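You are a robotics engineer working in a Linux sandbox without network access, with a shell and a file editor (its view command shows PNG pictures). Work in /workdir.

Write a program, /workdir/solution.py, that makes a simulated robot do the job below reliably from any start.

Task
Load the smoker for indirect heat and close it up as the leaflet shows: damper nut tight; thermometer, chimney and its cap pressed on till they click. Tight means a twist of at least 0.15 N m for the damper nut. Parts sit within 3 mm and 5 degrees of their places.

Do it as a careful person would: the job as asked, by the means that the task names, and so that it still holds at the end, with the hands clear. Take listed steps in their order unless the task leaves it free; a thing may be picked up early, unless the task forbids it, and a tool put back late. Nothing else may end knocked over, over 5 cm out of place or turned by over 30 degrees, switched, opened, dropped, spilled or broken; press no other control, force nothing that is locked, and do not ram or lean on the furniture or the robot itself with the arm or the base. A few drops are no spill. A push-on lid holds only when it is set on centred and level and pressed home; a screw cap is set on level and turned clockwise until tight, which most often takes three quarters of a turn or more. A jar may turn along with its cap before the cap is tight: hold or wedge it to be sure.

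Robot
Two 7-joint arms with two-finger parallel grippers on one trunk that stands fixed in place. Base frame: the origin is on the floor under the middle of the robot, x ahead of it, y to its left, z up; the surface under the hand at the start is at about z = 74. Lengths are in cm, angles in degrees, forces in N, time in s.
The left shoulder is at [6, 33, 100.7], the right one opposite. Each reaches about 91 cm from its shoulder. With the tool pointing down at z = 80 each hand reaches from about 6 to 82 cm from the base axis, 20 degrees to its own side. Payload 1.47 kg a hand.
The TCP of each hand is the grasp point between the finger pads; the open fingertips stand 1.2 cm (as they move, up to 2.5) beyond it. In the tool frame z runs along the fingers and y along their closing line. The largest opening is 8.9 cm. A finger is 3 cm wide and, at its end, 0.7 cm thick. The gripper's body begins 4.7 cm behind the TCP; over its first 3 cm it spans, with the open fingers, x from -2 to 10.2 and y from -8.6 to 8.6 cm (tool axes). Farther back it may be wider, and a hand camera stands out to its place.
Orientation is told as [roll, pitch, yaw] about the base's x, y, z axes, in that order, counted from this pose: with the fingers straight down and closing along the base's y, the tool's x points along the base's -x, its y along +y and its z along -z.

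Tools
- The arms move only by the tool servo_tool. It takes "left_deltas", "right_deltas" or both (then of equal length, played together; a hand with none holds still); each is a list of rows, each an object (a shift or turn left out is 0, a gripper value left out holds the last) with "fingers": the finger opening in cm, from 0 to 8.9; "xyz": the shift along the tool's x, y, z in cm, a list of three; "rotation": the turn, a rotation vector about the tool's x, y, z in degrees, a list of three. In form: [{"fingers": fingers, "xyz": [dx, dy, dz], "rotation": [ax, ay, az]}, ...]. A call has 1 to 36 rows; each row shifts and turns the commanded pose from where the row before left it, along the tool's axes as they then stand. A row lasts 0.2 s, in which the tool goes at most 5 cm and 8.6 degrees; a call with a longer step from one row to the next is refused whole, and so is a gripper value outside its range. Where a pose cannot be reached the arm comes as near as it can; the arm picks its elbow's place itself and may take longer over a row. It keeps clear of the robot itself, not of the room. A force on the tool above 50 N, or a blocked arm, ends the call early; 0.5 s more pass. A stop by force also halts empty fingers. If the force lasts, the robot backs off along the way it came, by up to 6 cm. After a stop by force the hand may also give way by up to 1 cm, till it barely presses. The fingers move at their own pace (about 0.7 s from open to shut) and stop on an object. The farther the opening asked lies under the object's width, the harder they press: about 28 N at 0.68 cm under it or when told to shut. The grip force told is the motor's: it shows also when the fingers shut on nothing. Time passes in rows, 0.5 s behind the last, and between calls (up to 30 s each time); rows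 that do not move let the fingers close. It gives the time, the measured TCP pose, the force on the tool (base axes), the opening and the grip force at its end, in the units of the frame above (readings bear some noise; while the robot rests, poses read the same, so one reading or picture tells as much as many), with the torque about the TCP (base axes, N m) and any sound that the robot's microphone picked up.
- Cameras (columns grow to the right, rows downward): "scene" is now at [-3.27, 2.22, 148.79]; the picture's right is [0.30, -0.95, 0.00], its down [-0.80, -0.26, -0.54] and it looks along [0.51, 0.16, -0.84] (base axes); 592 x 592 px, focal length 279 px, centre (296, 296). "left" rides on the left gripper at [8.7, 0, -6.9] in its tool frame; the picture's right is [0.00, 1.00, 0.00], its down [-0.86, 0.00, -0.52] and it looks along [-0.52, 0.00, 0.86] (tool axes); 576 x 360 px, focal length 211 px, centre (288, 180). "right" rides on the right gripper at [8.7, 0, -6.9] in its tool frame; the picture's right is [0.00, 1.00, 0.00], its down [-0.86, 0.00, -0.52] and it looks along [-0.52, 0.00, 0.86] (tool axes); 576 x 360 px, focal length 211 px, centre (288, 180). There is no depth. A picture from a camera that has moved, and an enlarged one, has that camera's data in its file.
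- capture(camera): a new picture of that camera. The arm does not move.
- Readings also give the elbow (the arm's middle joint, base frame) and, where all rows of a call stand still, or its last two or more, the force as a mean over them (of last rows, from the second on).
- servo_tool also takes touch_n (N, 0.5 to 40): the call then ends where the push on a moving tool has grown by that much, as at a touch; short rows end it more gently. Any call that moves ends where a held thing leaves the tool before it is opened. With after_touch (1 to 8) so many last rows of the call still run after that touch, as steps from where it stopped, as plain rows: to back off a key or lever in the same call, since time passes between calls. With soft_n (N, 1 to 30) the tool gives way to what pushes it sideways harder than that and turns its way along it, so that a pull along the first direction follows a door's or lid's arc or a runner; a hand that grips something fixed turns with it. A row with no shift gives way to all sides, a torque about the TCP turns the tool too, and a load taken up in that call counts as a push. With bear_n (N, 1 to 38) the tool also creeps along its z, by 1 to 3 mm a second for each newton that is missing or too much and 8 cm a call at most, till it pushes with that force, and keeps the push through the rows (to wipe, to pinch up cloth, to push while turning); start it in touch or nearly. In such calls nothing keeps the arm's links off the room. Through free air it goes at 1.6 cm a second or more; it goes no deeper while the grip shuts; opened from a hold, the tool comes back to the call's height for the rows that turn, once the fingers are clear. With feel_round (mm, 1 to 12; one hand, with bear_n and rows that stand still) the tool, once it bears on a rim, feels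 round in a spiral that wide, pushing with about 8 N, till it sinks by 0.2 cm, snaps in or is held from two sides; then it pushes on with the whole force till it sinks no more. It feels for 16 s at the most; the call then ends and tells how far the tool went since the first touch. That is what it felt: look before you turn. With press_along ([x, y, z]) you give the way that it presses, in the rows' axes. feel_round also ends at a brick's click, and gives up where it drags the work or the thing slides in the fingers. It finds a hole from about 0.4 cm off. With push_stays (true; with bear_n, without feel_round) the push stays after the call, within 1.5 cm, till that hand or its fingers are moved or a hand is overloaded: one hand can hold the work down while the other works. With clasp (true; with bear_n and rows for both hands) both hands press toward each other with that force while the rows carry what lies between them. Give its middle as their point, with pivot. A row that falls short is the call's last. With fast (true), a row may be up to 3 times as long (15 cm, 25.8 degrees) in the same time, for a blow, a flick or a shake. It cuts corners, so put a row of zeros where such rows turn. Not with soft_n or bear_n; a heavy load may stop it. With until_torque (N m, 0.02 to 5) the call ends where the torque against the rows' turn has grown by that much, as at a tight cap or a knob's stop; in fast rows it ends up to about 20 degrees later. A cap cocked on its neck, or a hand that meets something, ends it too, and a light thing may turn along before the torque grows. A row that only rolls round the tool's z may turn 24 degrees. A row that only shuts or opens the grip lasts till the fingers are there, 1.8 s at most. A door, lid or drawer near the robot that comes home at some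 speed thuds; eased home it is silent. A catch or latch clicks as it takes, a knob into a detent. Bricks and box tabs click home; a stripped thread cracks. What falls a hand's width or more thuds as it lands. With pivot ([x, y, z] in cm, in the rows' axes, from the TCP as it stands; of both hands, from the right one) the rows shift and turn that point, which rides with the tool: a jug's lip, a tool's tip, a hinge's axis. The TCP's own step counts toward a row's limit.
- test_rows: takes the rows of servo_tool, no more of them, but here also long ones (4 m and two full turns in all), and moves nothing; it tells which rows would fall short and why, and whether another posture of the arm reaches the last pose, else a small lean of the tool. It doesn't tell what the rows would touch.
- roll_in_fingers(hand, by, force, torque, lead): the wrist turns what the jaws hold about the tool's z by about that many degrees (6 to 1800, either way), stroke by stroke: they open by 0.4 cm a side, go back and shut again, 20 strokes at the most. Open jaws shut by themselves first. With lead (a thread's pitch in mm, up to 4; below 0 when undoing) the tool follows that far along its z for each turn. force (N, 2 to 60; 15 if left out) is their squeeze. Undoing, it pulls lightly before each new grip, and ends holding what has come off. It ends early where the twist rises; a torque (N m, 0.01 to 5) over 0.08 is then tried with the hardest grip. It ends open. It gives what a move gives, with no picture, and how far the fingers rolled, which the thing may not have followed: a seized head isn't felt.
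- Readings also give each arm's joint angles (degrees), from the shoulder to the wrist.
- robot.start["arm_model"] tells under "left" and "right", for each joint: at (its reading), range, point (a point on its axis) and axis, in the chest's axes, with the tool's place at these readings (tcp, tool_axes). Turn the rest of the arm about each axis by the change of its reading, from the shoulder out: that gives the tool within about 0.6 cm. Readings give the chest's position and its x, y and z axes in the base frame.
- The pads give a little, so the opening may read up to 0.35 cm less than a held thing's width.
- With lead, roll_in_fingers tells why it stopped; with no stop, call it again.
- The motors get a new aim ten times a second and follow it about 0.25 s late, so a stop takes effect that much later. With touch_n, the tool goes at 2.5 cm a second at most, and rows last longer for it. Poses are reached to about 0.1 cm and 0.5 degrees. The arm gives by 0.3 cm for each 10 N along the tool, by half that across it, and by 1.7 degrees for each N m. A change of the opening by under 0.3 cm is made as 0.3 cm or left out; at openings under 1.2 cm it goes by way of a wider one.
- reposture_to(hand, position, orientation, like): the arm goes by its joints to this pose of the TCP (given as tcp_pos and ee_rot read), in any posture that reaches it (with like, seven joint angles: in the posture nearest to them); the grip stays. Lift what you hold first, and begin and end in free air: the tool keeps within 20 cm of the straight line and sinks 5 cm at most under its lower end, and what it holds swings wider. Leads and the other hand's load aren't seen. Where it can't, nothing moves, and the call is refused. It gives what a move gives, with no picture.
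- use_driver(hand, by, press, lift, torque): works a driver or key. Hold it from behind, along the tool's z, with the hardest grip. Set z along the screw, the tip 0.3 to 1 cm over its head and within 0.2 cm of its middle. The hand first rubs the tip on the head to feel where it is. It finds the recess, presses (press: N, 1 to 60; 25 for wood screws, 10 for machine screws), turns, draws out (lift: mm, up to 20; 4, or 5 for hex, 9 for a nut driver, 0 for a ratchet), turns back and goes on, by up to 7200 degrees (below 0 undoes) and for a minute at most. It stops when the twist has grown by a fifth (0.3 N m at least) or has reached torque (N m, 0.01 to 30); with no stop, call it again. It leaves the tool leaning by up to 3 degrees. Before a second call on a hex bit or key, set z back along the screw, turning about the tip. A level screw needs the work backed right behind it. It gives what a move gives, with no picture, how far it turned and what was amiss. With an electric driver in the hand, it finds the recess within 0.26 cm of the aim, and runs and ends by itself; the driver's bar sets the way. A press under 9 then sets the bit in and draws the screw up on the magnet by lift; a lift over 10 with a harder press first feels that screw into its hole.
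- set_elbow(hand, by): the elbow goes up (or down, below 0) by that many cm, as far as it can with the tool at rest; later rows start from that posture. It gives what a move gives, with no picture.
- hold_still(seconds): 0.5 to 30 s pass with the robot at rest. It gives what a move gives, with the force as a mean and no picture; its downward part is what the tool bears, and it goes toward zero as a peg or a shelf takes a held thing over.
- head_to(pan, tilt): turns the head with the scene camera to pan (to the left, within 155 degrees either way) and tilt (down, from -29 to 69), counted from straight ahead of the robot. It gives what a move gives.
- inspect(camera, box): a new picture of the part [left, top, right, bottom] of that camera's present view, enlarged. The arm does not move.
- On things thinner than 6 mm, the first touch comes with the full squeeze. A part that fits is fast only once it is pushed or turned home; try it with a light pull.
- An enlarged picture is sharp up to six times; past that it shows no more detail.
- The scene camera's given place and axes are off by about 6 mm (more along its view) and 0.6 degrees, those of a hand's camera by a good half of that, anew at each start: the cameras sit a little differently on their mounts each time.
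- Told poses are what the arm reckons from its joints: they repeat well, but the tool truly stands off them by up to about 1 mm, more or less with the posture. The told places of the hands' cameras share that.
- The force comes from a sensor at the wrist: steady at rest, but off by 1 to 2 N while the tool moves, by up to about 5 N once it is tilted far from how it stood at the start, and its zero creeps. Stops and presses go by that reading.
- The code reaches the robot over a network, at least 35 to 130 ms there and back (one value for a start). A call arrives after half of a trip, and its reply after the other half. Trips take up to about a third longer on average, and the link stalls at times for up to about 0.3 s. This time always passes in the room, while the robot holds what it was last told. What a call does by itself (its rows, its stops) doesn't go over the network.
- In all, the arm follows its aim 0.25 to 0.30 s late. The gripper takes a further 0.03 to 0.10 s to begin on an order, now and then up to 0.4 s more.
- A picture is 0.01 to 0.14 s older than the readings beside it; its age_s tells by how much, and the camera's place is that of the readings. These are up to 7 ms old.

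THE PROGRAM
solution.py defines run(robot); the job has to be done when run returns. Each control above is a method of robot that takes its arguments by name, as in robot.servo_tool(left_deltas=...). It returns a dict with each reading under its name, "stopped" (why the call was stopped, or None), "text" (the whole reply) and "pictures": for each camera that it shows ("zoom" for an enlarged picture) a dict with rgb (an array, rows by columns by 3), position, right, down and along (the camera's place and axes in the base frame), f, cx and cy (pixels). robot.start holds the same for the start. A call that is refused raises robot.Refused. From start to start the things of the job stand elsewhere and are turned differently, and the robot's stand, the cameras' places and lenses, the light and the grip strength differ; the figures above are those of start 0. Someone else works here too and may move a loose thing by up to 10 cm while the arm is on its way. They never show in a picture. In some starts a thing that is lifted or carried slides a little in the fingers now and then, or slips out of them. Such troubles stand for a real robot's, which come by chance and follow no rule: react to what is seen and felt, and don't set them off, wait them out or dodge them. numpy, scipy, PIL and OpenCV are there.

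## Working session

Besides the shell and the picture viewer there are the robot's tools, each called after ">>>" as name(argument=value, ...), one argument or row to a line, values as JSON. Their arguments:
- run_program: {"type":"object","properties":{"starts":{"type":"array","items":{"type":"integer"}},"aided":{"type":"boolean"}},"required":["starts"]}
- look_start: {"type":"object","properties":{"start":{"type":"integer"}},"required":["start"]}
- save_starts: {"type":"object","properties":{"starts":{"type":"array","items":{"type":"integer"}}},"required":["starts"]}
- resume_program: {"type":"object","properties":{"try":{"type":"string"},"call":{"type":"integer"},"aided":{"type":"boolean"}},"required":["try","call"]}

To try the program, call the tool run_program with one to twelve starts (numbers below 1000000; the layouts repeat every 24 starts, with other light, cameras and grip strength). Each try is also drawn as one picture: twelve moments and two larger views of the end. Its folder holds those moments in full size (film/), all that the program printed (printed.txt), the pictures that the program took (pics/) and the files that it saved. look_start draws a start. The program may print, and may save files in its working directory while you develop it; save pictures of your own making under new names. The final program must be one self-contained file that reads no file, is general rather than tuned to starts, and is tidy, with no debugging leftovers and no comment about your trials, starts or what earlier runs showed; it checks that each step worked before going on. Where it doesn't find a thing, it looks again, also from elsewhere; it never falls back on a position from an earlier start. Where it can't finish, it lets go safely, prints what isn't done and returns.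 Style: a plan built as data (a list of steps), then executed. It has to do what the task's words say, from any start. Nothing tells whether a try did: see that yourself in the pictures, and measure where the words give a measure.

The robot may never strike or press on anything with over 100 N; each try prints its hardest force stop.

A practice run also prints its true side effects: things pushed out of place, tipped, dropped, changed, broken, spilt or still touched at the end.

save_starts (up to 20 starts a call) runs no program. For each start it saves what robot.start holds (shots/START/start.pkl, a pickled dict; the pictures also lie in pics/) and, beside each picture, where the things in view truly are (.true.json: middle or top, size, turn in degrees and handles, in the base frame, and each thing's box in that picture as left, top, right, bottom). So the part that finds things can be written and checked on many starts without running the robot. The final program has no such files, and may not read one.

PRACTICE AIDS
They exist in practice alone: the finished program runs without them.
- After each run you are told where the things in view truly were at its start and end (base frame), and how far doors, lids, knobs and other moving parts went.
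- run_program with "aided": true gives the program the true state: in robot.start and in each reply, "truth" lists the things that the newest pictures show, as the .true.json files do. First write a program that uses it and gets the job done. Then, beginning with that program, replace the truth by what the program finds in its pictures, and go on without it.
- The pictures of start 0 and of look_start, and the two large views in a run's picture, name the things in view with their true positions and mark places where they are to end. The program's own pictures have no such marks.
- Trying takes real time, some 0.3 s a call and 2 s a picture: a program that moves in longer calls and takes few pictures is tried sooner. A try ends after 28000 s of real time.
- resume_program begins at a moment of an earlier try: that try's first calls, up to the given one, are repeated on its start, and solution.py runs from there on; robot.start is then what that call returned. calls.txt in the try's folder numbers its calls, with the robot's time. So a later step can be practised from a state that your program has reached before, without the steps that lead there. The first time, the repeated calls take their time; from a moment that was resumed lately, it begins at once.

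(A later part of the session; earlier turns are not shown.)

```bash
cd /workdir; cat src/70_handling.py
```

```text
# ---------------------------------------------------------------------------------------- handling

IN_HAND, SLID = (0.4, 0.05, 0.5, 1, 8, 1), (1, 0.2, 1, 4, 25, 4)
IN_PLACE = (0.4, 0.4, 0.001, 0.01, 0.01, 4)
NUDGES = [(0, 0), (0, 0.14), (0, -0.14), (0.22, 0), (-0.22, 0), (0, 0.28), (0, -0.28),
          *product((0.25, -0.25), (0.2, -0.2)), (0, 0.07), (0, -0.07)]
NO_ACCESS = 20                    # the cost of getting at a part where there is no way to
TOUCH_ONLY = 11                   # the least cost of getting at one that can be touched but not gripped
TIGHT = 7                         # the cost from which a way is worth easing
LEEWAY = 4                        # how far the firebox may be left from where it stood


class OutOfReach(Setback):
    """Neither hand has a way to a part."""


class Handler:
    """Takes the things of a scene from place to place."""

    def __init__(self, scene):
        self.scene = scene
        self.jolted = False       # whether something has fallen onto the smoker
        self.failed = []          # the tool's poses in the grips that have come to nothing
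        self.lane = []            # the firebox at the places between which it is slid, to be kept clear

    # Planning.

    def mishaps(self, transfer):
        """How often a grip like the transfer's has come to nothing."""
        pick = transfer.ends[0]
        return sum(length((pick - pose)[:3, 3]) < 0.7 and np.abs(np.sum(pick * pose, axis=0)[:3]).min() > 0.975
                   for pose in self.failed)

    def options(self, parts, goals, max_tilt):
        scene = self.scene
        found = [way for part in parts for way in transfers(scene.arms, part, goals, scene.things, max_tilt)]
        return sorted(found, key=lambda way: way.cost + 0.3 * scene.parked(way.arm) + 4 * self.mishaps(way))

    def choose(self, parts, goals, max_tilt):
        """The best transfer of one of the parts to one of the goals that an arm can follow, or None."""
        scene, refused = self.scene, []
        for transfer in self.options(parts, goals, max_tilt):
            arm, part, (pick, place) = transfer.arm, transfer.part, transfer.ends
            if any(arm is other and max(gap(pick, a) + gap(place, b)) < 14 for other, a, b in refused):
                continue
            scene.make_way(arm)
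            above_pick, above_place = (scene.hover_over(arm, pose, 7, transfer.opening) for pose in (pick, place))
            there = route(arm, scene.relief(), arm.pose, above_pick, min(arm.opening, transfer.opening))
            onward = there and route(arm, scene.relief(part), above_pick, above_place, transfer.hold.width,
                                     apply(inverse(transfer.carry), part.kind.shape.surface))
            if onward and arm.can_follow([*there, pick]) and arm.can_follow([*there, *onward, place]):
                return transfer
            refused.append((arm, pick, place))
            if len(refused) == 20:
                break
        return None

    def access(self, part, goal=None, max_tilt=MAX_TILT):
        """What the easiest grip costs that an arm has a way to: on a part where it lies, or else at a goal."""
        scene, kind, pose, ways, refused = self.scene, part.kind, part.pose if goal is None else goal, [], []
        site = Site(scene.arms, scene.things, part, apply(pose, kind.shape.middle))

        def offer(tools, costs, opening):
            ways.extend((costs[a, i], scene.arms[a], tools[i], opening) for a, i in np.argwhere(costs < NO_ACCESS))

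        for hold in kind.holds:
            tools = all_round(kind, pose, grips_of(hold)[0])
            costs, _ = site.pick_costs(tools, hold.width) if goal is None else site.place_costs(tools, hold.width, max_tilt)
            offer(tools, costs, hold.width + 1.2)
        if not ways and goal is None:
            tools = all_round(kind, pose, touches_of(kind, 0)[0])
            offer(tools, TOUCH_ONLY + site.touch_costs(tools, 0), 0)
        for cost, arm, tool, opening in sorted(ways, key=lambda way: way[0])[:150]:
            if len(refused) < 8 and not any(arm is other and gap(tool, tried)[1] < 14 for other, tried in refused):
                if route(arm, site.coarse, PARKED[arm.name], scene.hover_over(arm, tool, 7, opening), opening):
                    return cost
                refused.append((arm, tool))
        return NO_ACCESS

    def free_spots(self, part):
        """Free places on the bench that lie well apart, those in easy reach of both arms first."""
        bench, relief = self.scene.bench, Relief(self.scene.besides(part) + self.lane)
        radius = length((part.kind.shape.corners - part.kind.shape.middle)[:, :2]).max()
        spots = np.array([bench.pose @ frame(x, y) for x, y in product(range(-30, 18, 2), range(-46, 47, 2))
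                          if abs(x) + min(radius, 11) < 29 and abs(y) + min(radius, 11) < 45])
        room = np.vstack([circle(r, 0.1) for r in np.arange(0.5, radius + 2)])
        spots = spots[relief.lift(spots, room, 1) <= 0]
        costs = length(spots[:, :2, 3] - (40, 0)) + 3 * relief.lift(spots, circle(radius + 5, 0), 2)
        chosen = []
        for spot in spots[np.argsort(costs)]:
            if all(gap(spot, other)[0] > 9 for other in chosen):
                chosen.append(spot)
        return chosen

    def stage(self, part, suits=lambda trial: True):
        """Moves a part to a free place, to lie there in a way that suits. Tells whether there was a way.

        A round part that lies on its head may be set down on its side, to topple from there.
        """
        kind, rests = part.kind, list(part.kind.rests)
        if kind.fold == 0 and tilt_of(part.pose) > 95:
            rests.append(lying(kind.shape, 85))
        for spot, rest in product(self.free_spots(part)[:6], rests):
            yaws = (0,) if kind.fold == 0 and not tilt_of(rest) else range(0, 360 // (kind.fold or 1), 45)
            poses = [spot @ frame(yaw=yaw) @ rest for yaw in yaws]
            if self.options([part], poses, MAX_TILT):
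                poses = [pose for pose in poses if suits(replace(part, pose=pose))]
                transfer = poses and self.choose([part], poses, MAX_TILT)
                if transfer:
                    with self.holding(transfer):
                        self.set_aside(transfer)
                    return True
        return False

    def extricate(self, part):
        """Drags a part that is hemmed in to where it can be gripped. Tells whether there was a way."""
        scene, relief, places = self.scene, Relief(self.scene.besides(part), part.middle), []
        for distance in (1.5, 3, 4.5, 6) if TOUCH_ONLY <= self.access(part) < NO_ACCESS else ():
            for way in ways_from(part.pose, distance, range(0, 360, 45)):
                if relief.lift(way, part.kind.shape.surface, 0).max() < 0.25:
                    with scene.supposing(part, way[-1]):
                        cost = self.access(part)
                    places += [(cost + distance / 2, way[-1])] * int(cost < TOUCH_ONLY)
        for _, place in sorted(places, key=lambda place: place[0]):
            with suppress(OutOfReach):
                self.drag(part, place)
                part.views = ()
                scene.examine(part)
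                return True
        return False

    def make_room(self, box, cost):
        """Draws the firebox toward the robot if that makes some cost clearly less. Tells whether it did.

        What lies in its way is moved first.
        """
        scene, best, least = self.scene, None, cost() - 1.5
        reliefs = {thing: Relief([scene.bench, thing]) for thing in scene.things[1:] if box not in thing.stack}
        footprint = box.kind.shape.surface * (1, 1, 0) + (0, 0, 0.1)
        for distance in LEEWAY * np.arange(1, 5):
            for rank, way in enumerate(ways_from(box.pose, distance, (180, 160, 200))):
                obstacles = [thing for thing, relief in reliefs.items() if relief.lift(way, footprint, 0.5).max() > 0]
                goal, price = way[-1], distance / 4 + bool(rank) + 2 * len(obstacles)
                if (price < least and all(thing.kind.holds for thing in obstacles)
                        and apply(inverse(scene.bench.pose) @ goal, footprint)[:, 0].min() > -30):
                    with scene.supposing(box, goal):
                        total = cost() + price
                    best, least = ((goal, obstacles), total) if total < least else (best, least)
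        if best is None:
            return False
        goal, obstacles = best
        self.lane += [Thing(FIREBOX, box.pose), Thing(FIREBOX, goal)]
        if not all(self.stage(thing) for thing in obstacles):
            return False
        self.slide_firebox(box, goal)
        return True

    def berth(self, box):
        """The nearest pose in which the firebox may be left."""
        away = (box.pose - (self.lane or [box])[0].pose)[:2, 3]
        return frame(*unit(away) * min(LEEWAY - length(away), 0)) @ box.pose

    # Carrying.

    @contextmanager
    def holding(self, transfer):
        """Picks the part up. After a setback it is put back, or looked for if it has left the fingers."""
        arm, part = transfer.arm, transfer.part
        riders = {thing: inverse(part.pose) @ thing.pose for thing in self.scene.things if part in thing.stack[:-1]}
        try:
            self.pick(transfer)
            yield
        except Setback as setback:
            if not isinstance(setback, Lost):
                self.failed.append(transfer.ends[0])
            if arm.load and arm.grips():
                with suppress(Setback):
                    self.put_back(transfer)
            if arm.load:
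                self.jolted |= any(thing.kind is FIREBOX and lies_over(part.middle, thing) for thing in self.scene.things)
                self.lay_down(arm)
                self.scene.look_for(part)
                self.scene.find([part])
            raise
        finally:
            for rider, seat in riders.items():
                rider.pose, rider.views = part.pose @ seat, ()

    def pick(self, transfer):
        scene, arm, part, hold = self.scene, transfer.arm, transfer.part, transfer.hold
        scene.go(arm, scene.hover_over(arm, part.pose @ transfer.grip, 7, transfer.opening), transfer.opening)
        for height in (HEAD_ROOM, 0):
            if not scene.refit(part, [arm.look_at(part)], reach=0.6):
                self.back_off(arm, part, "is not where it was")
            scene.relocate(part, nearest_turn(part.kind, part.pose, transfer.origin))
            target = raised(part.pose @ transfer.grip, height)
            arm.align(raised(target, arm.pose[2, 3] - target[2, 3]), 0.12)
            if arm.blocked_from(target):
                self.back_off(arm, part, "is hemmed in")
        arm.align(target, 0.12)
        arm.set_fingers(hold.width - hold.squeeze)
        if not arm.grips() or abs(arm.opening - hold.width) > 0.4:
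            arm.set_fingers(transfer.opening)
            self.back_off(arm, part, "was not gripped as it should be")
        slack = (inverse(arm.pose) @ part.pose - inverse(transfer.grip))[:3, 3]
        arm.take(part, frame(slack[0], 0, slack[2]) @ inverse(transfer.carry))
        if np.allclose(transfer.grip, transfer.carry):
            part.trace = trace_of(part, arm.look_at(part), scene.things)
        arm.move(raised(arm.pose, 1), step=0.5)
        arm.move(scene.hover_over(arm, raised(arm.pose, -1), 4), step=1.5)
        self.check_load(arm, arm.look_at(part))

    def back_off(self, arm, part, reason):
        arm.move(self.scene.hover_over(arm, arm.pose, 4), step=2)
        self.scene.look_for(part)
        raise Setback(f"the {part.kind.name} {reason}")

    def check_load(self, arm, view):
        """Finds out whether the part has slid in the fingers, and how far."""
        part, others = arm.load, self.scene.besides(arm.load)
        outline = apply(part.pose, part.kind.shape.outline(apply(inverse(part.pose), view.eye))[0])
        if part.kind.small and hidden_by(others, outline, view.eye).any():
            return
        before = support_of(part, visible_edges(part, [view], others))
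        for trace, spread, reach in ((part.trace, IN_HAND, 0.9), (None, SLID, 1.8)):
            trial = Thing(part.kind, part.pose, trace=trace)
            fit([trial], [view], others, spread, reach, view.tool[:3, :3])
            if trial.support > max(before + CLEARLY, SURE):
                arm.take(part, inverse(view.tool) @ nearest_turn(part.kind, trial.pose, part.pose))
            if max(trial.support, before) > SURE:
                break
        part.trace = trace_of(part, view, others)

    def let_go(self, arm):
        if arm.load:
            arm.release()
        arm.set_fingers(release_opening(arm.opening))
        arm.move(raised(arm.pose, 2), step=0.7)
        arm.move(self.scene.hover_over(arm, raised(arm.pose, -2), 8), step=2)

    def lay_down(self, arm):
        """Lowers what is still in the fingers onto whatever lies below, and lets go."""
        if arm.grips():
            with suppress(Lost):
                arm.feel_to(raised(arm.pose, TABLE - apply(arm.pose, arm.load_points)[:, 2].min()), 3)
        self.let_go(arm)

    def put_back(self, transfer):
        """Takes the part in hand back to where it lay."""
        arm, under = transfer.arm, (transfer.goal - transfer.part.pose)[2, 3]
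        arm.move(self.scene.hover_over(arm, arm.pose, max(under + 8, 3)), step=1.5)
        self.set_aside(transfer._replace(goal=transfer.origin, drop=0), insist=True)

    def set_aside(self, transfer, insist=False):
        """Sets the part in hand down at the transfer's goal, as a loose thing."""
        arm, part = transfer.arm, transfer.part
        landing = Landing(self, transfer, self.scene.bench, Fit(), insist)
        landing.bring()
        if not landing.lower(landing.drop or -0.5) and landing.height > landing.drop + 1.5 and not insist:
            raise Setback(f"something is in the way of the {part.kind.name}")
        self.let_go(arm)
        part.pose = nearest_turn(part.kind, transfer.goal, part.pose) if part.kind.fold else transfer.goal
        if not self.scene.refit(part, [arm.look_at(part)]):
            self.scene.look_for(part)

    # Working on a part where it is.

    def reach(self, part, grips, costs, opening, price=lambda arm, poses: 0):
        """Brings an arm to just over the handiest of some tool poses in a part's frame."""
        scene = self.scene
        poses = all_round(part.kind, part.pose, grips)
        totals = Site(scene.arms, scene.things, part, part.middle).touch_costs(poses, opening)
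        totals += [np.repeat(costs, len(part.kind.symmetries)) + price(arm, poses) + 0.3 * arm.effort(poses).clip(0, 4)
                   for arm in scene.arms]
        for which, index in zip(*np.unravel_index(np.argsort(totals, axis=None)[:12], totals.shape)):
            arm, pose = scene.arms[which], poses[index]
            with suppress(Setback):
                if np.isfinite(totals[which, index]):
                    scene.go(arm, scene.hover_over(arm, pose, 6, opening + 0.1), opening, then=[pose])
                    arm.move(raised(pose, 1.8), step=2)
                    arm.align(raised(pose, 1.8))
                    return arm, pose
        raise OutOfReach(f"no hand can get at the {part.kind.name}")

    def grip_in_place(self, part, hold, price=lambda arm, poses: 0):
        grips, _, costs = grips_of(hold)
        arm, pose = self.reach(part, grips, costs, hold.width + 1.2, price)
        if arm.blocked_from(pose):
            self.let_go(arm)
            raise Setback(f"the fingers do not get round the {part.kind.name}")
        arm.set_fingers(hold.width - hold.squeeze)
        if not arm.grips():
            self.let_go(arm)
            raise Setback(f"the fingers missed the {part.kind.name}")
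        return arm

    @contextmanager
    def touching(self, part, opening, price=lambda arm, poses: 0):
        """Sets the fingertips of an arm on top of a part."""
        arm, pose = self.reach(part, *touches_of(part.kind, opening), opening, price)
        try:
            if not arm.feel_to(raised(pose, -1), 2.5, 0.2):
                raise Setback(f"the fingertips missed the {part.kind.name}")
            yield arm
        finally:
            arm.rise(1.2)
            arm.move(self.scene.hover_over(arm, arm.pose, 5), step=2)

    def drag(self, part, goal):
        """Slides a part a little way with the fingertips on its top. Returns the arm that did it."""
        motion = slide(part.pose, goal, part.kind.shape.middle)
        shift = apply(motion, part.middle) - part.middle

        def onward(arm, poses):
            site = Site([arm], self.scene.things, part, part.middle)
            return sum(site.touch_costs(frame(*share * shift) @ poses, 0)[0] for share in (0.5, 1) if length(shift) > 1)

        for opening in (2.5, 0) if abs(yaw_of(motion)) > 3 else (0,):
            with suppress(OutOfReach), self.touching(part, opening, onward) as arm:
                arm.rub_to(frame(*0.07 * unit(shift)) @ motion @ arm.pose, 3)
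                self.scene.relocate(part, goal)
                return arm
        raise OutOfReach(f"no fingertip can get at the {part.kind.name}")

    def shove(self, part, hold, motion):
        """Grips a part where it stands and slides it, with all that is in it."""
        arm = self.grip_in_place(part, hold)
        start = arm.pose
        try:
            for _ in range(2):
                if gap(arm.pose, motion @ start)[0] > 0.1:
                    arm.servo(rows_through(arm.pose, pace(arm.pose, [motion @ start], 0.3, 1)) + [{}])
            self.scene.relocate(part, slide(start, arm.pose, (0, 0, 0)) @ part.pose)
        finally:
            part.views = ()
            self.let_go(arm)
        self.scene.examine(part)

    def slide_firebox(self, box, goal):
        """Slides the open firebox by the side of its rim that is nearest the robot."""
        rims = [Hold(((*point, 12.28),), 0.85, 1, (1.5,), spins=(spin, spin + 180))
                for point, spin in (((13.62, 0), 90), ((-13.62, 0), 90), ((0, 9.12), 0), ((0, -9.12), 0))]
        self.shove(box, min(rims, key=lambda rim: apply(box.pose, rim.points[0])[0]), goal @ inverse(box.pose))


class Fit(NamedTuple):
    """How a part goes into its place."""
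    entry: float = 0              # the height over its place from which it has to fit in
    pin: bool = False             # whether it goes onto a pin or into a hole
    max_tilt: float = 35          # of the tool
    detour: tuple = (0, 0)        # how far aside it comes down to its entry
    slack: float = 0.3            # the height over its place under which nothing else can stop it


class Landing:
    """A carried part's way to its place."""

    def __init__(self, handler, transfer, base, fit, insist=False):
        self.handler, self.transfer, self.base, self.fit, self.insist = handler, transfer, base, fit, insist
        self.scene, self.arm, self.part, self.drop = handler.scene, transfer.arm, transfer.part, transfer.drop
        self.seat, self.planned = inverse(base.pose) @ transfer.goal, inverse(transfer.carry)

    def tool(self, height=0.0, aside=(0, 0)):
        """The tool's pose when the part is at a height over its place, and aside from it along the base's axes."""
        goal = self.base.pose @ frame(*aside) @ self.seat
        if self.part.kind.fold == 0:
            goal = nearest_turn(self.part.kind, goal, goal @ self.transfer.carry @ self.arm.load_pose)
        return raised(goal @ inverse(self.arm.load_pose), height)

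    @property
    def height(self):
        """How high the part is over its place."""
        return self.arm.pose[2, 3] - self.tool()[2, 3]

    def allow_for_slide(self):
        """Makes sure that the hand still has room at the place after the part has slid in it."""
        distance, angle = gap(self.planned, self.arm.load_pose)
        if distance > 0.25 or angle > 3:
            site = Site([self.arm], self.scene.things, self.part, self.tool()[:3, 3])
            costs, drops = site.place_costs(self.tool()[None], self.transfer.hold.width, self.fit.max_tilt + 20)
            if np.isfinite(costs.min()):
                self.drop, self.planned = drops[0], self.arm.load_pose
            elif self.insist:
                self.arm.take(self.part, inverse(self.transfer.carry))
            else:
                raise Setback(f"the {self.part.kind.name} has slid too far in the fingers")

    def bring(self):
        """Carries the part to just over its place."""
        scene, arm, detour = self.scene, self.arm, self.fit.detour
        self.allow_for_slide()
        lowest = self.tool(self.drop, detour)
        above = scene.hover_over(arm, lowest, max(scene.relief().lift(lowest[None], arm.load_points, 1)[0] + 1.5, 5))
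        scene.go(arm, above)
        self.sight()
        arm.align(self.tool(self.height, detour))

    def sight(self):
        """Looks at the part in hand and at what it goes onto, in one view."""
        scene, part = self.scene, self.part
        near = np.vstack([apply(part.pose, part.kind.shape.hull), part.middle + block(-6, 6, -6, 6, -5, -5)])
        view = self.arm.look(near if part.kind.small else None)
        self.handler.check_load(self.arm, view)
        self.allow_for_slide()
        shown = [thing for thing in self.base.stack if thing is not scene.bench and scene.shows([view], thing)]
        if shown and max(support_of(thing, visible_edges(thing, [view], scene.things)) for thing in shown) < 0.12:
            raise Setback(f"the {self.base.kind.name} is not where it was")

    def lower(self, height, aside=(0, 0), step=0.16):
        """Lowers the part to a height over its place, or till it touches. Tells whether it got there."""
        self.arm.align(self.tool(self.height, aside))
        if self.height > height:
            self.arm.feel_to(self.tool(height, aside), 3, step)
        return self.height < (height + 0.3 if height > 0 else self.fit.slack)

    def land(self):
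        """Brings the part down till it rests. Where it catches on an edge, the way in is felt for."""
        arm, entry = self.arm, self.fit.entry
        self.bring()
        last_look = max(entry + 0.7, self.drop)
        if self.height > last_look + 1 and self.lower(last_look, self.fit.detour, 0.4):
            self.sight()
        for nudge in [(0, 0)] * 3 if self.fit.pin else NUDGES:
            if self.lower(self.drop or -0.3, nudge):
                return
            if self.height > max(entry, self.drop) + 0.9:
                break
            if (self.fit.pin or self.height < entry - 1) and self.feel_in():
                return
            arm.move(raised(arm.pose, max(entry + 0.7 - self.height, 0) if self.fit.pin else 0.6), step=0.6)
            self.sight()
        raise Setback(f"the {self.part.kind.name} does not go down")

    def feel_in(self):
        self.arm.bear_down(6, feel_round=4)
        if self.height < self.fit.entry - 0.3:
            self.arm.feel_to(raised(self.arm.pose, min((self.drop or -0.3) - self.height, -0.1)), 3, 0.16)
        return self.height < self.drop + self.fit.slack
```

```bash
cd /workdir; cat src/40_arm.py; cat src/60_scene.py
```

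```text
# --------------------------------------------------------------------------------------------- arm

class Lost(Setback):
    """The part has left the fingers."""


def pace(start, poses, step, angle):
    """Poses along straight lines through the given ones, at most a step and an angle apart."""
    paced = []
    for a, b in zip([start, *poses], poses):
        distance, turned = gap(a, b)
        count = max(int(np.ceil(max(distance / step, turned / angle) - 1e-6)), 1)
        paced += [between(a, b, (k + 1) / count) for k in range(count)]
    return paced


def rows_through(start, poses):
    motions = [motion_of(inverse(a) @ b) for a, b in zip([start, *poses], poses)]
    return [{"xyz": motion[:3].tolist(), "rotation": motion[3:].tolist()} for motion in motions]


AT_EASE = [10, -50, -30, 127, -23, 97, -95]


class Arm:
    """One arm with its gripper and camera. Both arms share the latest readings."""

    def __init__(self, robot, name, readings):
        self.robot, self.name, self.side, self.readings = robot, name, HANDS[name], readings
        self.shoulder = np.add(readings["chest position"], (6, 33 * self.side, 0))
        self.camera = Camera(readings["pictures"][name]["position"] - (self.pose @ CAMERA_MOUNT)[:3, 3])
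        self.load = None              # the thing in the fingers
        self.load_pose = None         # its pose in the tool frame

    def read(self, what):
        return self.readings[f"{self.name}_{what}"]

    @property
    def pose(self):
        pose = frame(*self.read("tcp_pos"))
        pose[:3, :3] = Rotation.from_euler("xyz", self.read("ee_rot"), degrees=True).as_matrix()
        return pose @ DOWN

    @property
    def opening(self):
        return max(self.read("grip_width"), 0.0)

    @property
    def load_points(self):
        return apply(self.load_pose, self.load.kind.shape.surface) if self.load else None

    def take(self, part, pose):
        """Notes that the fingers hold a part at a pose in the tool frame."""
        self.load, self.load_pose = part, pose
        part.pose, part.base, part.views = self.pose @ pose, None, ()

    def release(self):
        self.load.trace, self.load = None, None

    def call(self, control, **arguments):
        try:
            reply = getattr(self.robot, control)(**arguments)
        except self.robot.Refused as refusal:
            raise Setback(f"the {self.name} arm refused: {refusal}") from refusal
        self.readings.update(reply)
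        self.readings["clicks"] += any(sound in str(reply.get("heard")) for sound in ("snap", "click"))
        if self.load:
            self.load.pose = self.pose @ self.load_pose
        return reply

    def servo(self, rows, **options):
        """Plays the rows. Returns the reply of the call that was stopped, or else of the last."""
        for first in range(0, len(rows), 36):
            reply = self.call("servo_tool", **{f"{self.name}_deltas": rows[first:first + 36]}, **options)
            if reply["stopped"]:
                break
        if self.load and not self.grips():
            raise Lost(f"the {self.load.kind.name} left the fingers")
        return reply

    def grips(self):
        return self.opening > 0.12 and self.read("gripper_force") > 1

    def move(self, *poses, step=3.5, opening=None):
        """Moves through free air. Fingers that are to open do so at the end, and those that are to close do so first."""
        rows = rows_through(self.pose, pace(self.pose, poses, step, 8.2)) + [{}]
        if opening is not None and abs(opening - self.opening) > 0.15:
            fingers = [{"fingers": float(opening)}, {}, {}]
            rows = fingers + rows if opening < self.opening else rows[:-1] + fingers
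        reply = self.servo(rows)
        distance, angle = gap(self.pose, poses[-1])
        if reply["stopped"] or distance > 1 or angle > 4:
            raise Setback(f"the {self.name} arm did not get there: {reply['stopped'] or 'it fell short'}")

    def align(self, pose, within=0.07):
        """Moves a short way, as exactly as the arm can."""
        for _ in range(3):
            distance, angle = gap(self.pose, pose)
            if angle > 0.6:
                self.move(pose, step=1.5)
            elif distance > within:
                self.move(frame(*(pose - self.pose)[:3, 3]) @ self.pose, step=1.5)

    def feel_to(self, pose, force, step=0.4):
        """Moves toward a pose and tells whether it met something. A long way is aimed anew near its end."""
        distance = gap(self.pose, pose)[0]
        stops = [between(pose, self.pose, 1.5 / distance), pose] if distance > 3.2 else [pose]
        return any(self.servo(rows_through(self.pose, pace(self.pose, [stop], step, 2)), touch_n=force)["stopped"]
                   for stop in stops)

    def blocked_from(self, pose):
        """Feels its way to a pose and tells whether it stayed short of it."""
        self.feel_to(pose, 4)
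        return gap(self.pose, pose)[0] > 0.3

    def bear_down(self, force, rows=(), seconds=1.0, **options):
        """Presses straight down, through the rows and for some seconds more."""
        self.servo([*rows, *[{}] * round(seconds / 0.2)], bear_n=force, press_along=(-self.pose[2, :3]).tolist(), **options)

    def rub_to(self, pose, force):
        """Bears down with a force and slides, at the height it is at, to a pose that lies close by."""
        self.bear_down(force, seconds=0.6)
        level = raised(pose, self.pose[2, 3] - pose[2, 3])
        self.bear_down(force, rows_through(self.pose, pace(self.pose, [level], 0.1, 1.5)), 0.2)
        short = frame(*(pose - self.pose)[:2, 3])
        if length(short[:2, 3]) > 0.12:
            self.bear_down(force, rows_through(self.pose, pace(self.pose, [short @ self.pose], 0.1, 1.5)), 0.2)

    def rise(self, by):
        """Goes straight up from a press, after which the arm's aim still lies deeper than the tool."""
        height = self.pose[2, 3] + by
        for _ in range(4):
            if self.pose[2, 3] < height - 0.4:
                self.servo(rows_through(self.pose, pace(self.pose, [raised(self.pose, by)], 0.7, 8)) + [{}])

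    def set_fingers(self, opening):
        self.servo([{"fingers": float(np.clip(opening, 0, 8.9))}, {}])

    @property
    def flipped(self):
        """Whether a long reach has taken the wrist over its dead point, beyond which it has little room."""
        roll, bend = self.read("joint angles")[4:6]
        return abs(roll) > 90 and bend < -15

    @property
    def awkward(self):
        return self.flipped or self.read("elbow")[2] < 118 or np.abs(self.read("joint angles")[:3]).max() > 100

    def ease_to(self, pose):
        """Goes by the joints to a pose, and to an easy posture there. This takes much free air."""
        angles = Rotation.from_matrix((pose @ DOWN)[:3, :3]).as_euler("xyz", degrees=True)
        self.call("reposture_to", hand=self.name, position=pose[:3, 3].tolist(), orientation=angles.tolist(), like=AT_EASE)

    def can_follow(self, poses):
        kept = [poses[i] for i in np.unique(np.linspace(len(poses) - 1, 0, 34).round().astype(int))]
        reply = self.call("test_rows", **{f"{self.name}_deltas": rows_through(self.pose, kept)})
        return f"{self.name} hand would fall short" not in reply

    def look(self, points=None):
        """A view from the hand, enlarged to the points if there are any."""
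        box = np.array([0, 0, 576, 360])
        if points is not None:
            local = apply(inverse(self.pose @ CAMERA_MOUNT @ twist(self.camera.offset)), points)
            lens = self.robot.start["pictures"][self.name]
            pixels = np.clip(lens["f"] * local[:, :2] / np.maximum(local[:, 2:], 1) + box[2:] / 2, 0, box[2:])
            size = box[2:] * np.clip(((np.ptp(pixels, axis=0) + 16) / box[2:]).max(), 0.2, 1)
            corner = np.clip((pixels.min(0) + pixels.max(0) - size) / 2, 0, box[2:] - size)
            box = np.r_[corner, corner + size].round().astype(int)
        if box[2] - box[0] > 520:
            picture = self.call("capture", camera=self.name)["pictures"][self.name]
        else:
            picture = self.call("inspect", camera=self.name, box=box.tolist())["pictures"]["zoom"]
        return View(picture, self.camera, self.opening)

    def look_at(self, thing):
        shape = thing.kind.shape
        return self.look(apply(thing.pose, shape.middle + 1.4 * (shape.hull - shape.middle)))

    def effort(self, poses):
        """What it takes the arm to go to each of the poses; infinity for those near its limits."""
        strain, turns = self.strain(poses), self.heading(poses)[0] - self.heading(self.pose)[0]
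        ways = length(poses[:, :3, 3] - self.pose[:3, 3])
        return np.where(strain < 0.9, strain + ways / 60 + np.abs(turns) / 200, np.inf)

    def heading(self, poses):
        """The tool's yaw, counted within the range that the last joint can turn through."""
        out = poses[..., :3, 3] - 24.7 * poses[..., :3, 2] - self.shoulder
        azimuth = np.degrees(np.arctan2(out[..., 1], out[..., 0]))
        turned = self.side * (yaw_of(poses @ DOWN) - azimuth) % 360
        return azimuth + self.side * turned, turned

    def forearm(self, poses):
        """Where the wrist joint lies from the shoulder, and by what angle the forearm dips toward it."""
        along = poses[..., :3, 2]
        back = self.shoulder - (poses[..., :3, 3] - 24.7 * along)
        out = 7.6 * unit(back - np.sum(back * along, axis=-1, keepdims=True) * along) - back
        reach = length(out)
        spread = np.arccos(np.clip((35.1 ** 2 + reach ** 2 - 29.8 ** 2) / (70.2 * reach), -1, 1))
        return out, np.degrees(spread - np.arcsin(out[..., 2] / reach)) + 12.7

    def links(self, poses):
        """Points in the middle of the wrist's motor and of the forearm, taken to hang low, as arrays of x, y and z."""
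        out, dip = self.forearm(poses)
        back = unit(np.c_[-unit(out[:, :2]), np.tan(np.radians(np.clip(dip / 2, -80, 60)))])
        across = unit(np.cross(poses[:, :3, 2], back))
        return np.transpose(self.shoulder + out + [-5 * across, 5 * across, 0 * back, 7 * back, 14 * back, 21 * back])

    def strain(self, poses):
        """How hard the poses are for the arm: nothing when they are easy, 1 at the limit of what is safe."""
        along, (out, dip) = poses[..., :3, 2], self.forearm(poses)
        reach = length(out)
        bend = np.degrees(np.arctan2(-along[..., 2], np.sum(along[..., :2] * unit(out[..., :2]), axis=-1))) - dip
        return np.max([np.zeros_like(reach), (reach - 56) / 7, (22 - reach) / 8, (15 - bend) / 40,
                       (np.abs(self.heading(poses)[1] - 176) - 125) / 42], axis=0)
# ------------------------------------------------------------------------------------------- scene

SEEN = 0.3                        # the least support of a thing that is where it is taken to be
LIKELY = 0.4                      # the least support that bears out a guess
SURE = 0.5                        # the support that leaves no doubt about its pose
CLEARLY = 0.2                     # the gain in support from which a thing counts as having moved
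SEARCH_ORDER = [[FIREBOX, LID], [BASKET, PAN, GRATE, BOARD, MEAT, STICK], [BAFFLE],
                [BRIQUETTE, CUP, DAMPER, NUT, THERMOMETER, PIPE, CAP]]
FLOORS = {BOARD: 0.8, FIREBOX: 2.9, PAN: 0.15, GRATE: 0.47, LID: 6.2}
PARKED = {name: frame(26, 52 * side, 110, 100 * side) @ DOWN for name, side in HANDS.items()}


class Scene:
    """What stands on the bench, and the arms that move about over it and look at it."""

    def __init__(self, robot, kinds):
        self.readings = dict(robot.start, clicks=0)
        self.arms = [Arm(robot, name, self.readings) for name in HANDS]
        self.bench = Thing(BENCH, frame(), found=False)
        self.inventory = [self.bench] + [Thing(kind, frame(), found=False) for kind in kinds]
        self.asides = cycle((0, 4, -4, 2, -2))

    @property
    def clicks(self):
        return self.readings["clicks"]

    @property
    def things(self):
        return [thing for thing in self.inventory if all(link.found for link in thing.stack)]

    @property
    def standing(self):
        return [thing for thing in self.things if all(arm.load not in thing.stack for arm in self.arms)]

    def besides(self, thing):
        return [other for other in self.things if other is not thing]

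    def relief(self, without=None):
        return Relief([thing for thing in self.standing if without not in thing.stack])

    def relocate(self, thing, pose):
        """Moves a thing in the model, and with it all that rests on it."""
        for other in self.inventory:
            if other.base is thing:
                self.relocate(other, pose @ inverse(thing.pose) @ other.pose)
        thing.pose = pose

    @contextmanager
    def supposing(self, thing, pose):
        """Has a thing at another pose in the model, for the time being."""
        real = thing.pose
        self.relocate(thing, pose)
        yield
        self.relocate(thing, real)

    # Getting about.

    def go(self, arm, pose, opening=None, then=()):
        """Takes an arm to a pose, round and over everything known, once the other arm is out of the way."""
        if pose is not PARKED[arm.name]:
            self.make_way(arm)
        poses = route(arm, self.relief(), arm.pose, pose, min(arm.opening, 9 if opening is None else opening), arm.load_points)
        if poses is None or not arm.can_follow([*poses, *then]):
            raise Setback(f"there is no way for the {arm.name} arm")
        arm.move(*poses, opening=opening)

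    def make_way(self, arm):
        """Parks the other arm, and this one too if it has to get out of a bad posture first."""
        for other in self.arms:
            if other is not arm or arm.flipped and not arm.load:
                self.park(other)

    def parked(self, arm):
        return gap(arm.pose, PARKED[arm.name])[0] < 3

    def park(self, arm):
        if not self.parked(arm):
            try:
                self.go(arm, PARKED[arm.name])
            except Setback:
                self.withdraw(arm)
            if arm.awkward or not self.parked(arm):
                arm.ease_to(PARKED[arm.name])

    def withdraw(self, arm):
        """Takes an arm up to where it has free air all round. The tool leans outward, which spares the wrist."""
        out, relief = unit((arm.pose[:3, 3] - arm.shoulder) * (1, 1, 0)), self.relief()
        lean = turn(*35 * np.cross(out, (0, 0, 1))) @ frame(yaw=arm.heading(arm.pose)[0])
        free = frame(*arm.shoulder + 45 * out + (0, 0, 12)) @ lean @ DOWN
        with suppress(Setback):
            arm.move(*route(arm, relief, arm.pose, free, arm.opening) or [arm.pose])
        if arm.pose[2, 3] < max(relief.top(arm.pose[:3, 3], 15) + 8, TABLE + 22):
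            raise Setback(f"the {arm.name} arm is stuck")

    def hover_over(self, arm, pose, height, opening=None):
        """The highest pose, up to a height over the given one, that suits the arm and is clear of the shelf."""
        poses = np.array([raised(pose, h) for h in [*np.arange(height, HEAD_ROOM, -0.5), HEAD_ROOM]])
        fine = (arm.strain(poses) < 1.05) & (shelf_room(self.bench, poses, hand_points(opening or arm.opening)) > 1.6)
        return poses[np.argmax(fine) if fine.any() else -1]

    # Looking.

    def survey(self):
        """Looks down on the whole bench, each time from other spots, and finds whatever is not known yet."""
        views, aside = [], next(self.asides)
        for arm, spots in zip(self.arms, ((22, 50), (-28, -2))):
            views += self.overhead(arm, [(41 + aside, y + aside, 95 * arm.side) for y in spots])
        if not self.bench.found:
            for arm in self.arms:
                arm.camera.learn_from_fingers([view for view in views if view.camera is arm.camera])
            self.bench.pose, self.bench.found = find_bench(views), True
        x, y = self.bench.pose[:2, 3]
        for arm, spots in zip(self.arms[::-1], ((-14, -38), (36, 10))):
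            views += self.overhead(arm, [(x + 13 - aside, y + spot + aside, 180) for spot in spots])
        fit([self.bench], views)
        area = np.array([(x - 36, y - 60), (x + 34, y + 60)])
        self.take_stock(views, area)
        fit([thing for thing in self.standing if thing.kind in (FIREBOX, LID, BASKET, PAN, STICK) and not thing.base],
            views, self.things, calibrate=True)
        for thing in self.standing[1:]:
            if not thing.base and thing.views:
                fit([thing], thing.views, self.things, reach=0.3)
        for thing in self.inventory[1:]:
            if not thing.found or not thing.base and thing.support < LIKELY:
                self.track_down(thing, views, area, (TABLE, TABLE + FLOORS[BOARD]))

    def overhead(self, arm, spots):
        views = []
        for x, y, heading in spots:
            pose = looking_at(np.array([x, y, TABLE]), 39, heading, 90)
            if self.bench.found:
                self.go(arm, pose, 8.9)
            else:
                arm.move(*sweep_poses(arm, arm.pose, pose), opening=8.9)
            views += [arm.look(), arm.look(block(-18, 18, -18, 18, 0, 0) + (x, y, TABLE))]
        return views

    def look_round(self, point, radius, count, wider=()):
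        """Views of what lies within a radius of a point, and within any wider ones, from as many sides as asked."""
        relief, views = self.relief(), []
        poses = np.array([looking_at(point, max(22, 1.8 * radius) + farther, heading, elevation)
                          for farther, heading, elevation in product((0, 8, 18), range(0, 360, 20), (90, 75, 60, 48, 35))])
        eyes, targets = (poses @ CAMERA_MOUNT)[:, :3, 3], point + block(-1.5, 1.5, -1.5, 1.5, 0.5, 0.5)
        screens = [thing for thing in self.standing if length(thing.middle - point) > 2]
        costs = np.array([4 * hidden_by(screens, targets, eye).mean() for eye in eyes])
        room = shelf_room(self.bench, poses, hand_points(8.9))
        costs += length(eyes - point) / 20 + (tilt_of(poses @ DOWN) / 60) ** 2 + np.interp(room, (1.4, 3), (2, 0))
        costs += angle_between(eyes - point, np.array([0, 0, 1])) > 50
        costs[(relief.hand_lift(poses, 8.9, 2) > -2) | (room < 1.4)] = np.inf
        for _ in range(count + 3):
            totals = np.array([np.where(relief.arm_lift(arm, poses) > 0, np.inf, costs + arm.effort(poses)) for arm in self.arms])
            which, index = np.unravel_index(totals.argmin(), totals.shape)
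            if len(views) == count * (1 + len(wider)) or not np.isfinite(totals.min()):
                break
            costs += 3 * np.clip(1 - angle_between(eyes - point, eyes[index] - point) / 40, 0, 1)
            with suppress(Setback):
                self.go(self.arms[which], poses[index], 8.9)
                views += [self.arms[which].look(point + r * np.vstack([np.eye(3), -np.eye(3)])) for r in (radius, *wider)]
        if not views:
            raise Setback("there is nowhere to look from")
        return views

    def shows(self, views, thing):
        """Whether the views take in enough of a thing's place to tell if it is there."""
        spans = [span.sum() for _, _, span in visible_edges(thing, views, self.things).values()]
        return max(spans, default=0) > 2.5 * thing.kind.shape.radius

    def refit(self, thing, views, spread=ON_TABLE, reach=0.7, gain=0.0):
        """Improves a thing's pose by new views. Tells whether they show it within about reach of where it was.

        Its earlier views go on counting unless the new ones clearly show it elsewhere.
        It stays as it is unless its support grows by the gain.
        """
        others, trial = self.besides(thing), Thing(thing.kind, thing.pose)
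        before = support_of(trial, visible_edges(trial, views, others))
        fit([trial], views, others, spread, reach)
        thing.support = trial.support
        if trial.support < SEEN:
            return False
        if thing.views and (trial.support < before + CLEARLY or length(trial.middle - thing.middle) < 0.3):
            views, trial.pose = best_views([*thing.views, *views], thing.middle, 6), thing.pose
            fit([trial], views, others, spread, 0.3)
        thing.views = views
        if not gain or thing.support > before + gain:
            self.relocate(thing, trial.pose)
        return True

    def take_stock(self, views, area, floors=()):
        """Forgets loose things that the views no longer show, and searches them for the missing ones."""
        for thing in self.standing[1:]:
            near = best_views(views, thing.middle, 4)
            if not thing.base and sum(self.shows([view], thing) for view in near) >= 2:
                thing.found = self.refit(thing, near)
        for kinds, least in product(SEARCH_ORDER, (0.55, 0.43, 0.33)):
            missing = [thing for thing in self.inventory if not thing.found and thing.kind in kinds]
            if missing:
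                boards = [(t, TABLE + FLOORS[BOARD]) for t in self.things if t.kind is BOARD and BRIQUETTE in kinds]
                for find in search([thing.kind for thing in missing], views, self.things, area,
                                   [(self.bench, TABLE), *boards, *floors], least):
                    thing = next(thing for thing in missing if thing.kind is find.kind and not thing.found)
                    self.relocate(thing, find.pose)
                    thing.found, thing.support, thing.views = True, find.support, best_views(views, find.middle, 5)

    def floors_near(self, point, within):
        """The level surfaces near a point, as (the thing each belongs to, height)."""
        return [(thing, thing.pose[2, 3] + FLOORS[thing.kind]) for thing in self.standing
                if thing.kind in FLOORS and length((thing.middle - point)[:2]) < thing.kind.shape.radius + within]

    def look_closely(self, thing):
        """Finds out from close by, and from several sides, just how a thing lies."""
        small = thing.kind.small
        views = self.look_round(thing.middle, thing.kind.shape.radius + 3 * small, 2 + small)
        if small:
            heights = [TABLE] + [height for _, height in self.floors_near(thing.middle, 2)]
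            pose_freely(thing, views, self.besides(thing), heights)
            thing.views = views
        else:
            level = min(tilt_of(thing.pose @ flip) for flip in thing.kind.flips) < 0.1
            self.refit(thing, views, ON_TABLE if level else ANY_WAY)

    def examine(self, thing):
        """Takes a close look at a thing, and searches for it if it is not there."""
        middle = thing.middle
        self.look_closely(thing)
        if thing.support < (SEEN if thing.base else SURE):
            self.look_for(thing.stack[0])
            if thing not in self.things or length(thing.middle - middle) > 1:
                raise Setback(f"the {thing.kind.name} is not where it was")

    def look_for(self, thing):
        """Searches round the place where a thing went missing."""
        if thing.found:
            thing.found, thing.base, thing.lost_at = False, None, thing.middle
        near, radius, relief = thing.lost_at, 13 + thing.kind.shape.radius, self.relief()
        spot = np.array([*near[:2] + next(self.asides) / 2, max(TABLE + 3, relief.top(near, 2) - 9)])
        views, area = self.look_round(spot, radius, 3), near[:2] + np.outer((-1, 1), (radius + 8,) * 2)
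        self.take_stock(views, area, [floor for floor in self.floors_near(near, 12) if floor[0].kind is not BOARD])
        if not thing.found or thing.support < SURE + 0.1 * thing.kind.small:
            self.track_down(thing, views, area, np.arange(TABLE, relief.top(near, 8) + 0.5))

    def track_down(self, thing, views, area, heights):
        """Takes a close look at the likeliest places of a thing that is missing or in doubt, and keeps the best."""
        known = [other for other in self.standing if thing not in other.stack]
        guesses = [replace(thing)] * thing.found + hunt(thing.kind, views, known, Relief(known), area, heights)
        tried, best = [], replace(thing, support=LIKELY, found=False)
        for guess in sorted(guesses, key=lambda guess: -guess.support):
            if best.support < SURE and len(tried) < 3 and all(length(guess.middle - middle) > 2 for middle in tried):
                tried.append(guess.middle)
                self.relocate(thing, guess.pose)
                thing.found, thing.views = True, ()
                self.look_closely(thing)
                best = replace(thing) if thing.support > best.support else best
        self.relocate(thing, best.pose)
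        thing.found, thing.support, thing.views = best.found, best.support, best.views

    def find(self, candidates):
        """Those of the things whose place is known. If there are none, they are searched for far and near."""
        def found():
            return [thing for thing in candidates if thing in self.things]

        if not found():
            self.survey()
        if not found() and candidates[0].stack[0].lost_at is not None:
            self.look_for(candidates[0].stack[0])
        if not found():
            raise Setback(f"the {candidates[0].kind.name} is nowhere to be seen")
        return found()
```

```bash
cd /workdir; sed -n 330,522p src/30_vision.py
```

```text
            dx, dy = cv2.Sobel(flat, cv2.CV_32F, 0, 1) / 8, cv2.Sobel(flat, cv2.CV_32F, 1, 0) / 8
            xx, yy, xy = (cv2.transform(p, np.ones((1, 3))) for p in (dx * dx, dy * dy, dx * dy))
            energy = xx + yy + 15
            total += weight[..., None] * np.dstack([(xx - yy) / energy, 2 * xy / energy, view.tones(flat)])
            weights += weight
        cos, sin = (cv2.GaussianBlur(total[..., k] / (weights + 0.1), None, 0.7) for k in (0, 1))
        doubled = 2 * np.pi * np.arange(self.TURNS) / self.TURNS
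        return ([np.float32(np.cos(a)) * cos + np.float32(np.sin(a)) * sin for a in doubled],
                total[..., 2:] / (weights[..., None] + 1e-6))

    def gather(self, total, plane, point):
        """Adds what the plane holds at an offset from each cell."""
        shifts = np.round(point[:2] / self.cell).astype(int)
        if np.all(np.abs(shifts) < self.size):
            to = tuple(slice(max(-s, 0), n - max(s, 0)) for s, n in zip(shifts, self.size))
            source = tuple(slice(max(s, 0), n - max(-s, 0)) for s, n in zip(shifts, self.size))
            total[to] += plane[source]

    def candidates(self, kind, rest, count, yaws=None):
        """The likeliest poses of a kind that lies in a rest pose (which holds its height), with their scores."""
        shape = kind.shape
        points, along, span = shape.outline(apply(inverse(rest), apply(rest, shape.middle) + (0, 0, 300)))
        points, along = apply(rest, points), along @ rest[:3, :3].T
        span = span * (np.abs(along[:, 2]) < 0.8)
        chosen = np.searchsorted(np.cumsum(span), (np.arange(90) + 0.5) / 90 * span.sum())
        points, along = points[chosen], along[chosen]
        tops = apply(rest, shape.middle + 0.7 * (top_points(kind, rest)[::4] - shape.middle))
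        height = np.percentile(points[:, 2], 70)
        likeness = tone_match(kind, self.level(height)[1])
        if yaws is None:
            arc = 360 if rest[2, 2] < 0.99 else 360 / kind.fold if kind.fold else 0
            yaws = np.linspace(0, arc, int(arc / min(15, 133 * self.cell / shape.radius)) + 1, endpoint=False)
        best, best_yaw = np.full(self.size, -1, np.float32), np.zeros(self.size, np.float32)
        for yaw in yaws:
            edges, tones = np.zeros(self.size, np.float32), np.zeros(self.size, np.float32)
            directions = np.arctan2(along[:, 1], along[:, 0]) + np.radians(yaw + 90)
            for point, direction in zip(apply(frame(yaw=yaw), points), directions):
                self.gather(edges, self.level(point[2])[0][round(direction / np.pi * self.TURNS) % self.TURNS], point)
            for point in apply(frame(yaw=yaw), tops):
                self.gather(tones, likeness, point)
            score = (edges / len(points) + 0.05) * tones / len(tops)
            best_yaw[score > best] = yaw
            np.maximum(best, score, out=best)
        peaks = np.argwhere(best == cv2.dilate(best, np.ones((9, 9), np.uint8)))
        peaks = peaks[np.argsort(-best[tuple(peaks.T)])[:count]]
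        return [(best[i, j], frame(*(self.low + self.cell * np.array([i, j])), 0, best_yaw[i, j]) @ rest) for i, j in peaks]


def find_bench(views):
    """Of the rectangles whose edges the views show, the one that is palest within against without."""
    def paleness(pose, beyond):
        x, y = 32.8 + beyond, 49 + beyond
        line = np.linspace([(-x, -y, 0), (-x, -y, 0), (-x, y, 0)], [(-x, y, 0), (0, -y, 0), (0, y, 0)], 40)
        return tone_match(BENCH, np.vstack([view.tones_at(apply(pose, line.reshape(-1, 3))) for view in views])).mean()

    guesses = Sweep(views, (15, -60), (100, 80)).candidates(BENCH, frame(z=TABLE), 20, [0])
    bench = Thing(BENCH, max(guesses, key=lambda guess: guess[0] * (paleness(guess[1], -1.2) - paleness(guess[1], 1.2)))[1])
    fit([bench], views)
    return bench.pose


def overlap(a, b):
    """The larger share of one thing that lies within the other's hull."""
    if length(a.middle - b.middle) > a.kind.shape.radius + b.kind.shape.radius:
        return 0.0
    shares = []
    for one, other in ((a, b), (b, a)):
        points, planes = one.kind.shape.surface, other.kind.shape.hull_planes
        points = apply(inverse(other.pose) @ one.pose, points[::len(points) // 150 + 1])
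        shares.append(np.mean((points @ planes[:, :3].T + planes[:, 3]).max(1) < -0.1))
    return max(shares)


def best_views(views, point, count):
    """The views that show a point from nearest and steepest."""
    def worth(view):
        ray = view.eye - point
        return view.shows(point + block(-2, 2, -2, 2, 0, 0)).mean() * view.focal * ray[2] / (ray @ ray)
    return sorted(views, key=worth, reverse=True)[:count]


def fixtures(bench):
    return [apply(bench.pose, solid) for solid in OVERHANG + BENCH_EDGES + SURROUNDINGS.shape.solids[1:]]


def lookalikes(thing):
    """A thing in its pose, and in those that a sweep may have taken for it."""
    poses = [thing.pose @ mistake for mistake in thing.kind.mistakes]
    if thing.kind.fold == 0 and tilt_of(thing.pose) > 5:
        poses.append(frame(*thing.middle, 180) @ frame(*-thing.middle) @ thing.pose)
    return [Thing(thing.kind, pose) for pose in poses]


def search(kinds, views, known, area, floors, least):
    """Finds things of the listed kinds between the two corners of an area, if their merit reaches least.

    floors lists the level surfaces that they may lie on, as (the thing it belongs to, height).
    """
    solid = [t for t in known if all(t is not owner for owner, _ in floors) and t.kind is not BENCH]
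    sweep, options = Sweep(views, *area, [apply(t.pose, t.kind.shape.hull) for t in solid] + fixtures(known[0])), []
    for kind in dict.fromkeys(kinds):
        guesses = [(score, Thing(kind, pose)) for (owner, height), rest in product(floors, kind.rests)
                   for score, pose in sweep.candidates(kind, raised(rest, height), 20)
                   if lies_over(apply(pose, kind.shape.middle), owner)]
        guesses = [thing for _, thing in sorted(guesses, key=lambda guess: -guess[0])
                   if all(overlap(thing, other) < 0.15 for other in solid)]
        for guess in guesses[:kinds.count(kind) + (2 if kind.shape.radius > 6 else 7)]:
            near = best_views(views, guess.middle, 5)
            options += [weigh(trial, near, known) for trial in lookalikes(guess)]
            if any(owner.kind is BOARD and lies_over(guess.middle, owner) for owner, _ in floors):
                options.append(weigh(guess, near, known, ANY_WAY))
    found, missing = [], list(kinds)
    for merit, thing in sorted(options, key=lambda option: -option[0]):
        if merit > least and thing.kind in missing and all(overlap(thing, other) < 0.15 for other in found + solid):
            found.append(thing)
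            missing.remove(thing.kind)
    return found


def hunt(kind, views, known, relief, area, heights):
    """Guesses at a thing of a kind that lies any way on the relief, with its foot at one of the heights."""
    loose = [apply(t.pose, t.kind.shape.hull) for t in known if t.kind.shape.radius < 7 and not t.base]
    sweep, guesses = Sweep(views, *area, loose + fixtures(known[0]), 0.3 if kind.shape.radius < 7 else 0.6), []
    for rest, height in product(kind.falls, heights):
        scores, poses = map(np.array, zip(*sweep.candidates(kind, raised(rest, height), 40)))
        body, spots = apply(rest, kind.shape.surface), poses @ inverse(rest)
        resting = (relief.lift(spots, body * (0.7, 0.7, 1), 0) < 0.6) & (relief.lift(spots, body, 0.5) > -0.9)
        guesses += [(score, Thing(kind, pose)) for score, pose in zip(scores[resting], poses[resting])]

    def judge(guess, reach):
        near = best_views(views, guess.middle, 5)
        merit, thing = weigh(guess, near, known, ANY_WAY, reach)
        witnesses = sum(support_of(thing, visible_edges(thing, [view], known)) > 0.25 for view in near)
        buried = relief.top(thing.middle) > thing.middle[2] + 0.3
        return merit * (1 if witnesses > 1 else 0.6) * (not buried), thing

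    options = []
    for _, guess in sorted(guesses, key=lambda guess: -guess[0]):
        rivals = sum(length(guess.middle - other.middle) < 2 for _, other in options)
        if len(options) < 40 and rivals < 8 and lies_over(guess.middle, known[0]):
            options += [judge(trial, 1) for trial in (lookalikes(guess) if kind.small else [guess])]
    options = [judge(trial, 0.7) for _, thing in sorted(options, key=lambda option: -option[0])[:6] for trial in lookalikes(thing)]
    return [replace(thing, support=merit) for merit, thing in options if merit > 0.25]


def weigh(thing, views, known, spread=ON_TABLE, reach=0.7):
    """Fits a guess, and returns its merit with it."""
    fit([thing], views, known, spread, reach)
    merit = thing.support * tone_match(thing.kind, tone_of(thing, views, known)) ** 0.5
    if thing.kind.details:
        details = Thing(Kind("details", thing.kind.details), thing.pose)
        merit *= 0.7 + 0.6 * support_of(details, visible_edges(details, views, [*known, thing]))
    return merit * (1 if spread is ON_TABLE else 0.9), thing


def lies_over(point, owner):
    shape = owner.kind.shape
    beyond = np.abs(apply(inverse(owner.pose), point) - shape.middle) - np.ptp(shape.corners, axis=0) / 2
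    return np.all(beyond[:2] < ((0, 10) if owner.kind is BENCH else 2))


def straighten(thing):
    """Turns a round thing about its own axis so that its y lies level, as grips on a lying part need it."""
    if thing.kind.fold == 0 and np.hypot(*thing.pose[2, :2]) > 0.05:
        thing.pose = thing.pose @ frame(yaw=np.degrees(np.arctan2(thing.pose[2, 1], thing.pose[2, 0])))


def pose_freely(thing, views, known, heights):
    """Fits a small thing that may lie any way, trying many tilts; a rest on one of the heights is preferred."""
    kind, earlier, options = thing.kind, thing.pose, []
    for tilt in (0, 25, 50, 75, 100, 130, 180):
        for heading in np.arange(0, 360, 45 if 0 < tilt < 180 else 360):
            lean = frame(yaw=heading) @ turn(y=tilt) @ frame(yaw=yaw_of(thing.pose) - heading)
            guess = Thing(kind, frame(*thing.middle) @ lean @ frame(*-kind.shape.middle))
            fit([guess], views, known, ANY_WAY, 0.8, most=80)
            options.append(guess)
    options = sorted(options, key=lambda guess: -guess.support)[:4]
    for guess in options:
        fit([guess], views, known, ANY_WAY, 0.3)
    best = max(options, key=lambda guess: guess.support)
    thing.pose, thing.support = best.pose, 0.93 * best.support
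    for guess, flip, rest, height in product(options[:2], kind.flips, kind.rests, heights):
        pose = guess.pose @ flip
        if abs(tilt_of(pose) - tilt_of(rest)) < 12:
            heading = np.degrees(np.arctan2(pose[1, 2], pose[0, 2])) if tilt_of(rest) else yaw_of(pose)
            resting = Thing(kind, frame(*guess.middle[:2], height, heading) @ rest)
            if abs(resting.middle[2] - guess.middle[2]) < 0.5:
                fit([resting], views, known, ON_TABLE, 0.3)
                if resting.support > thing.support:
                    thing.pose, thing.support = resting.pose, resting.support
    if thing.sided:
        thing.pose = nearest_turn(kind, thing.pose, earlier)
    straighten(thing)
```

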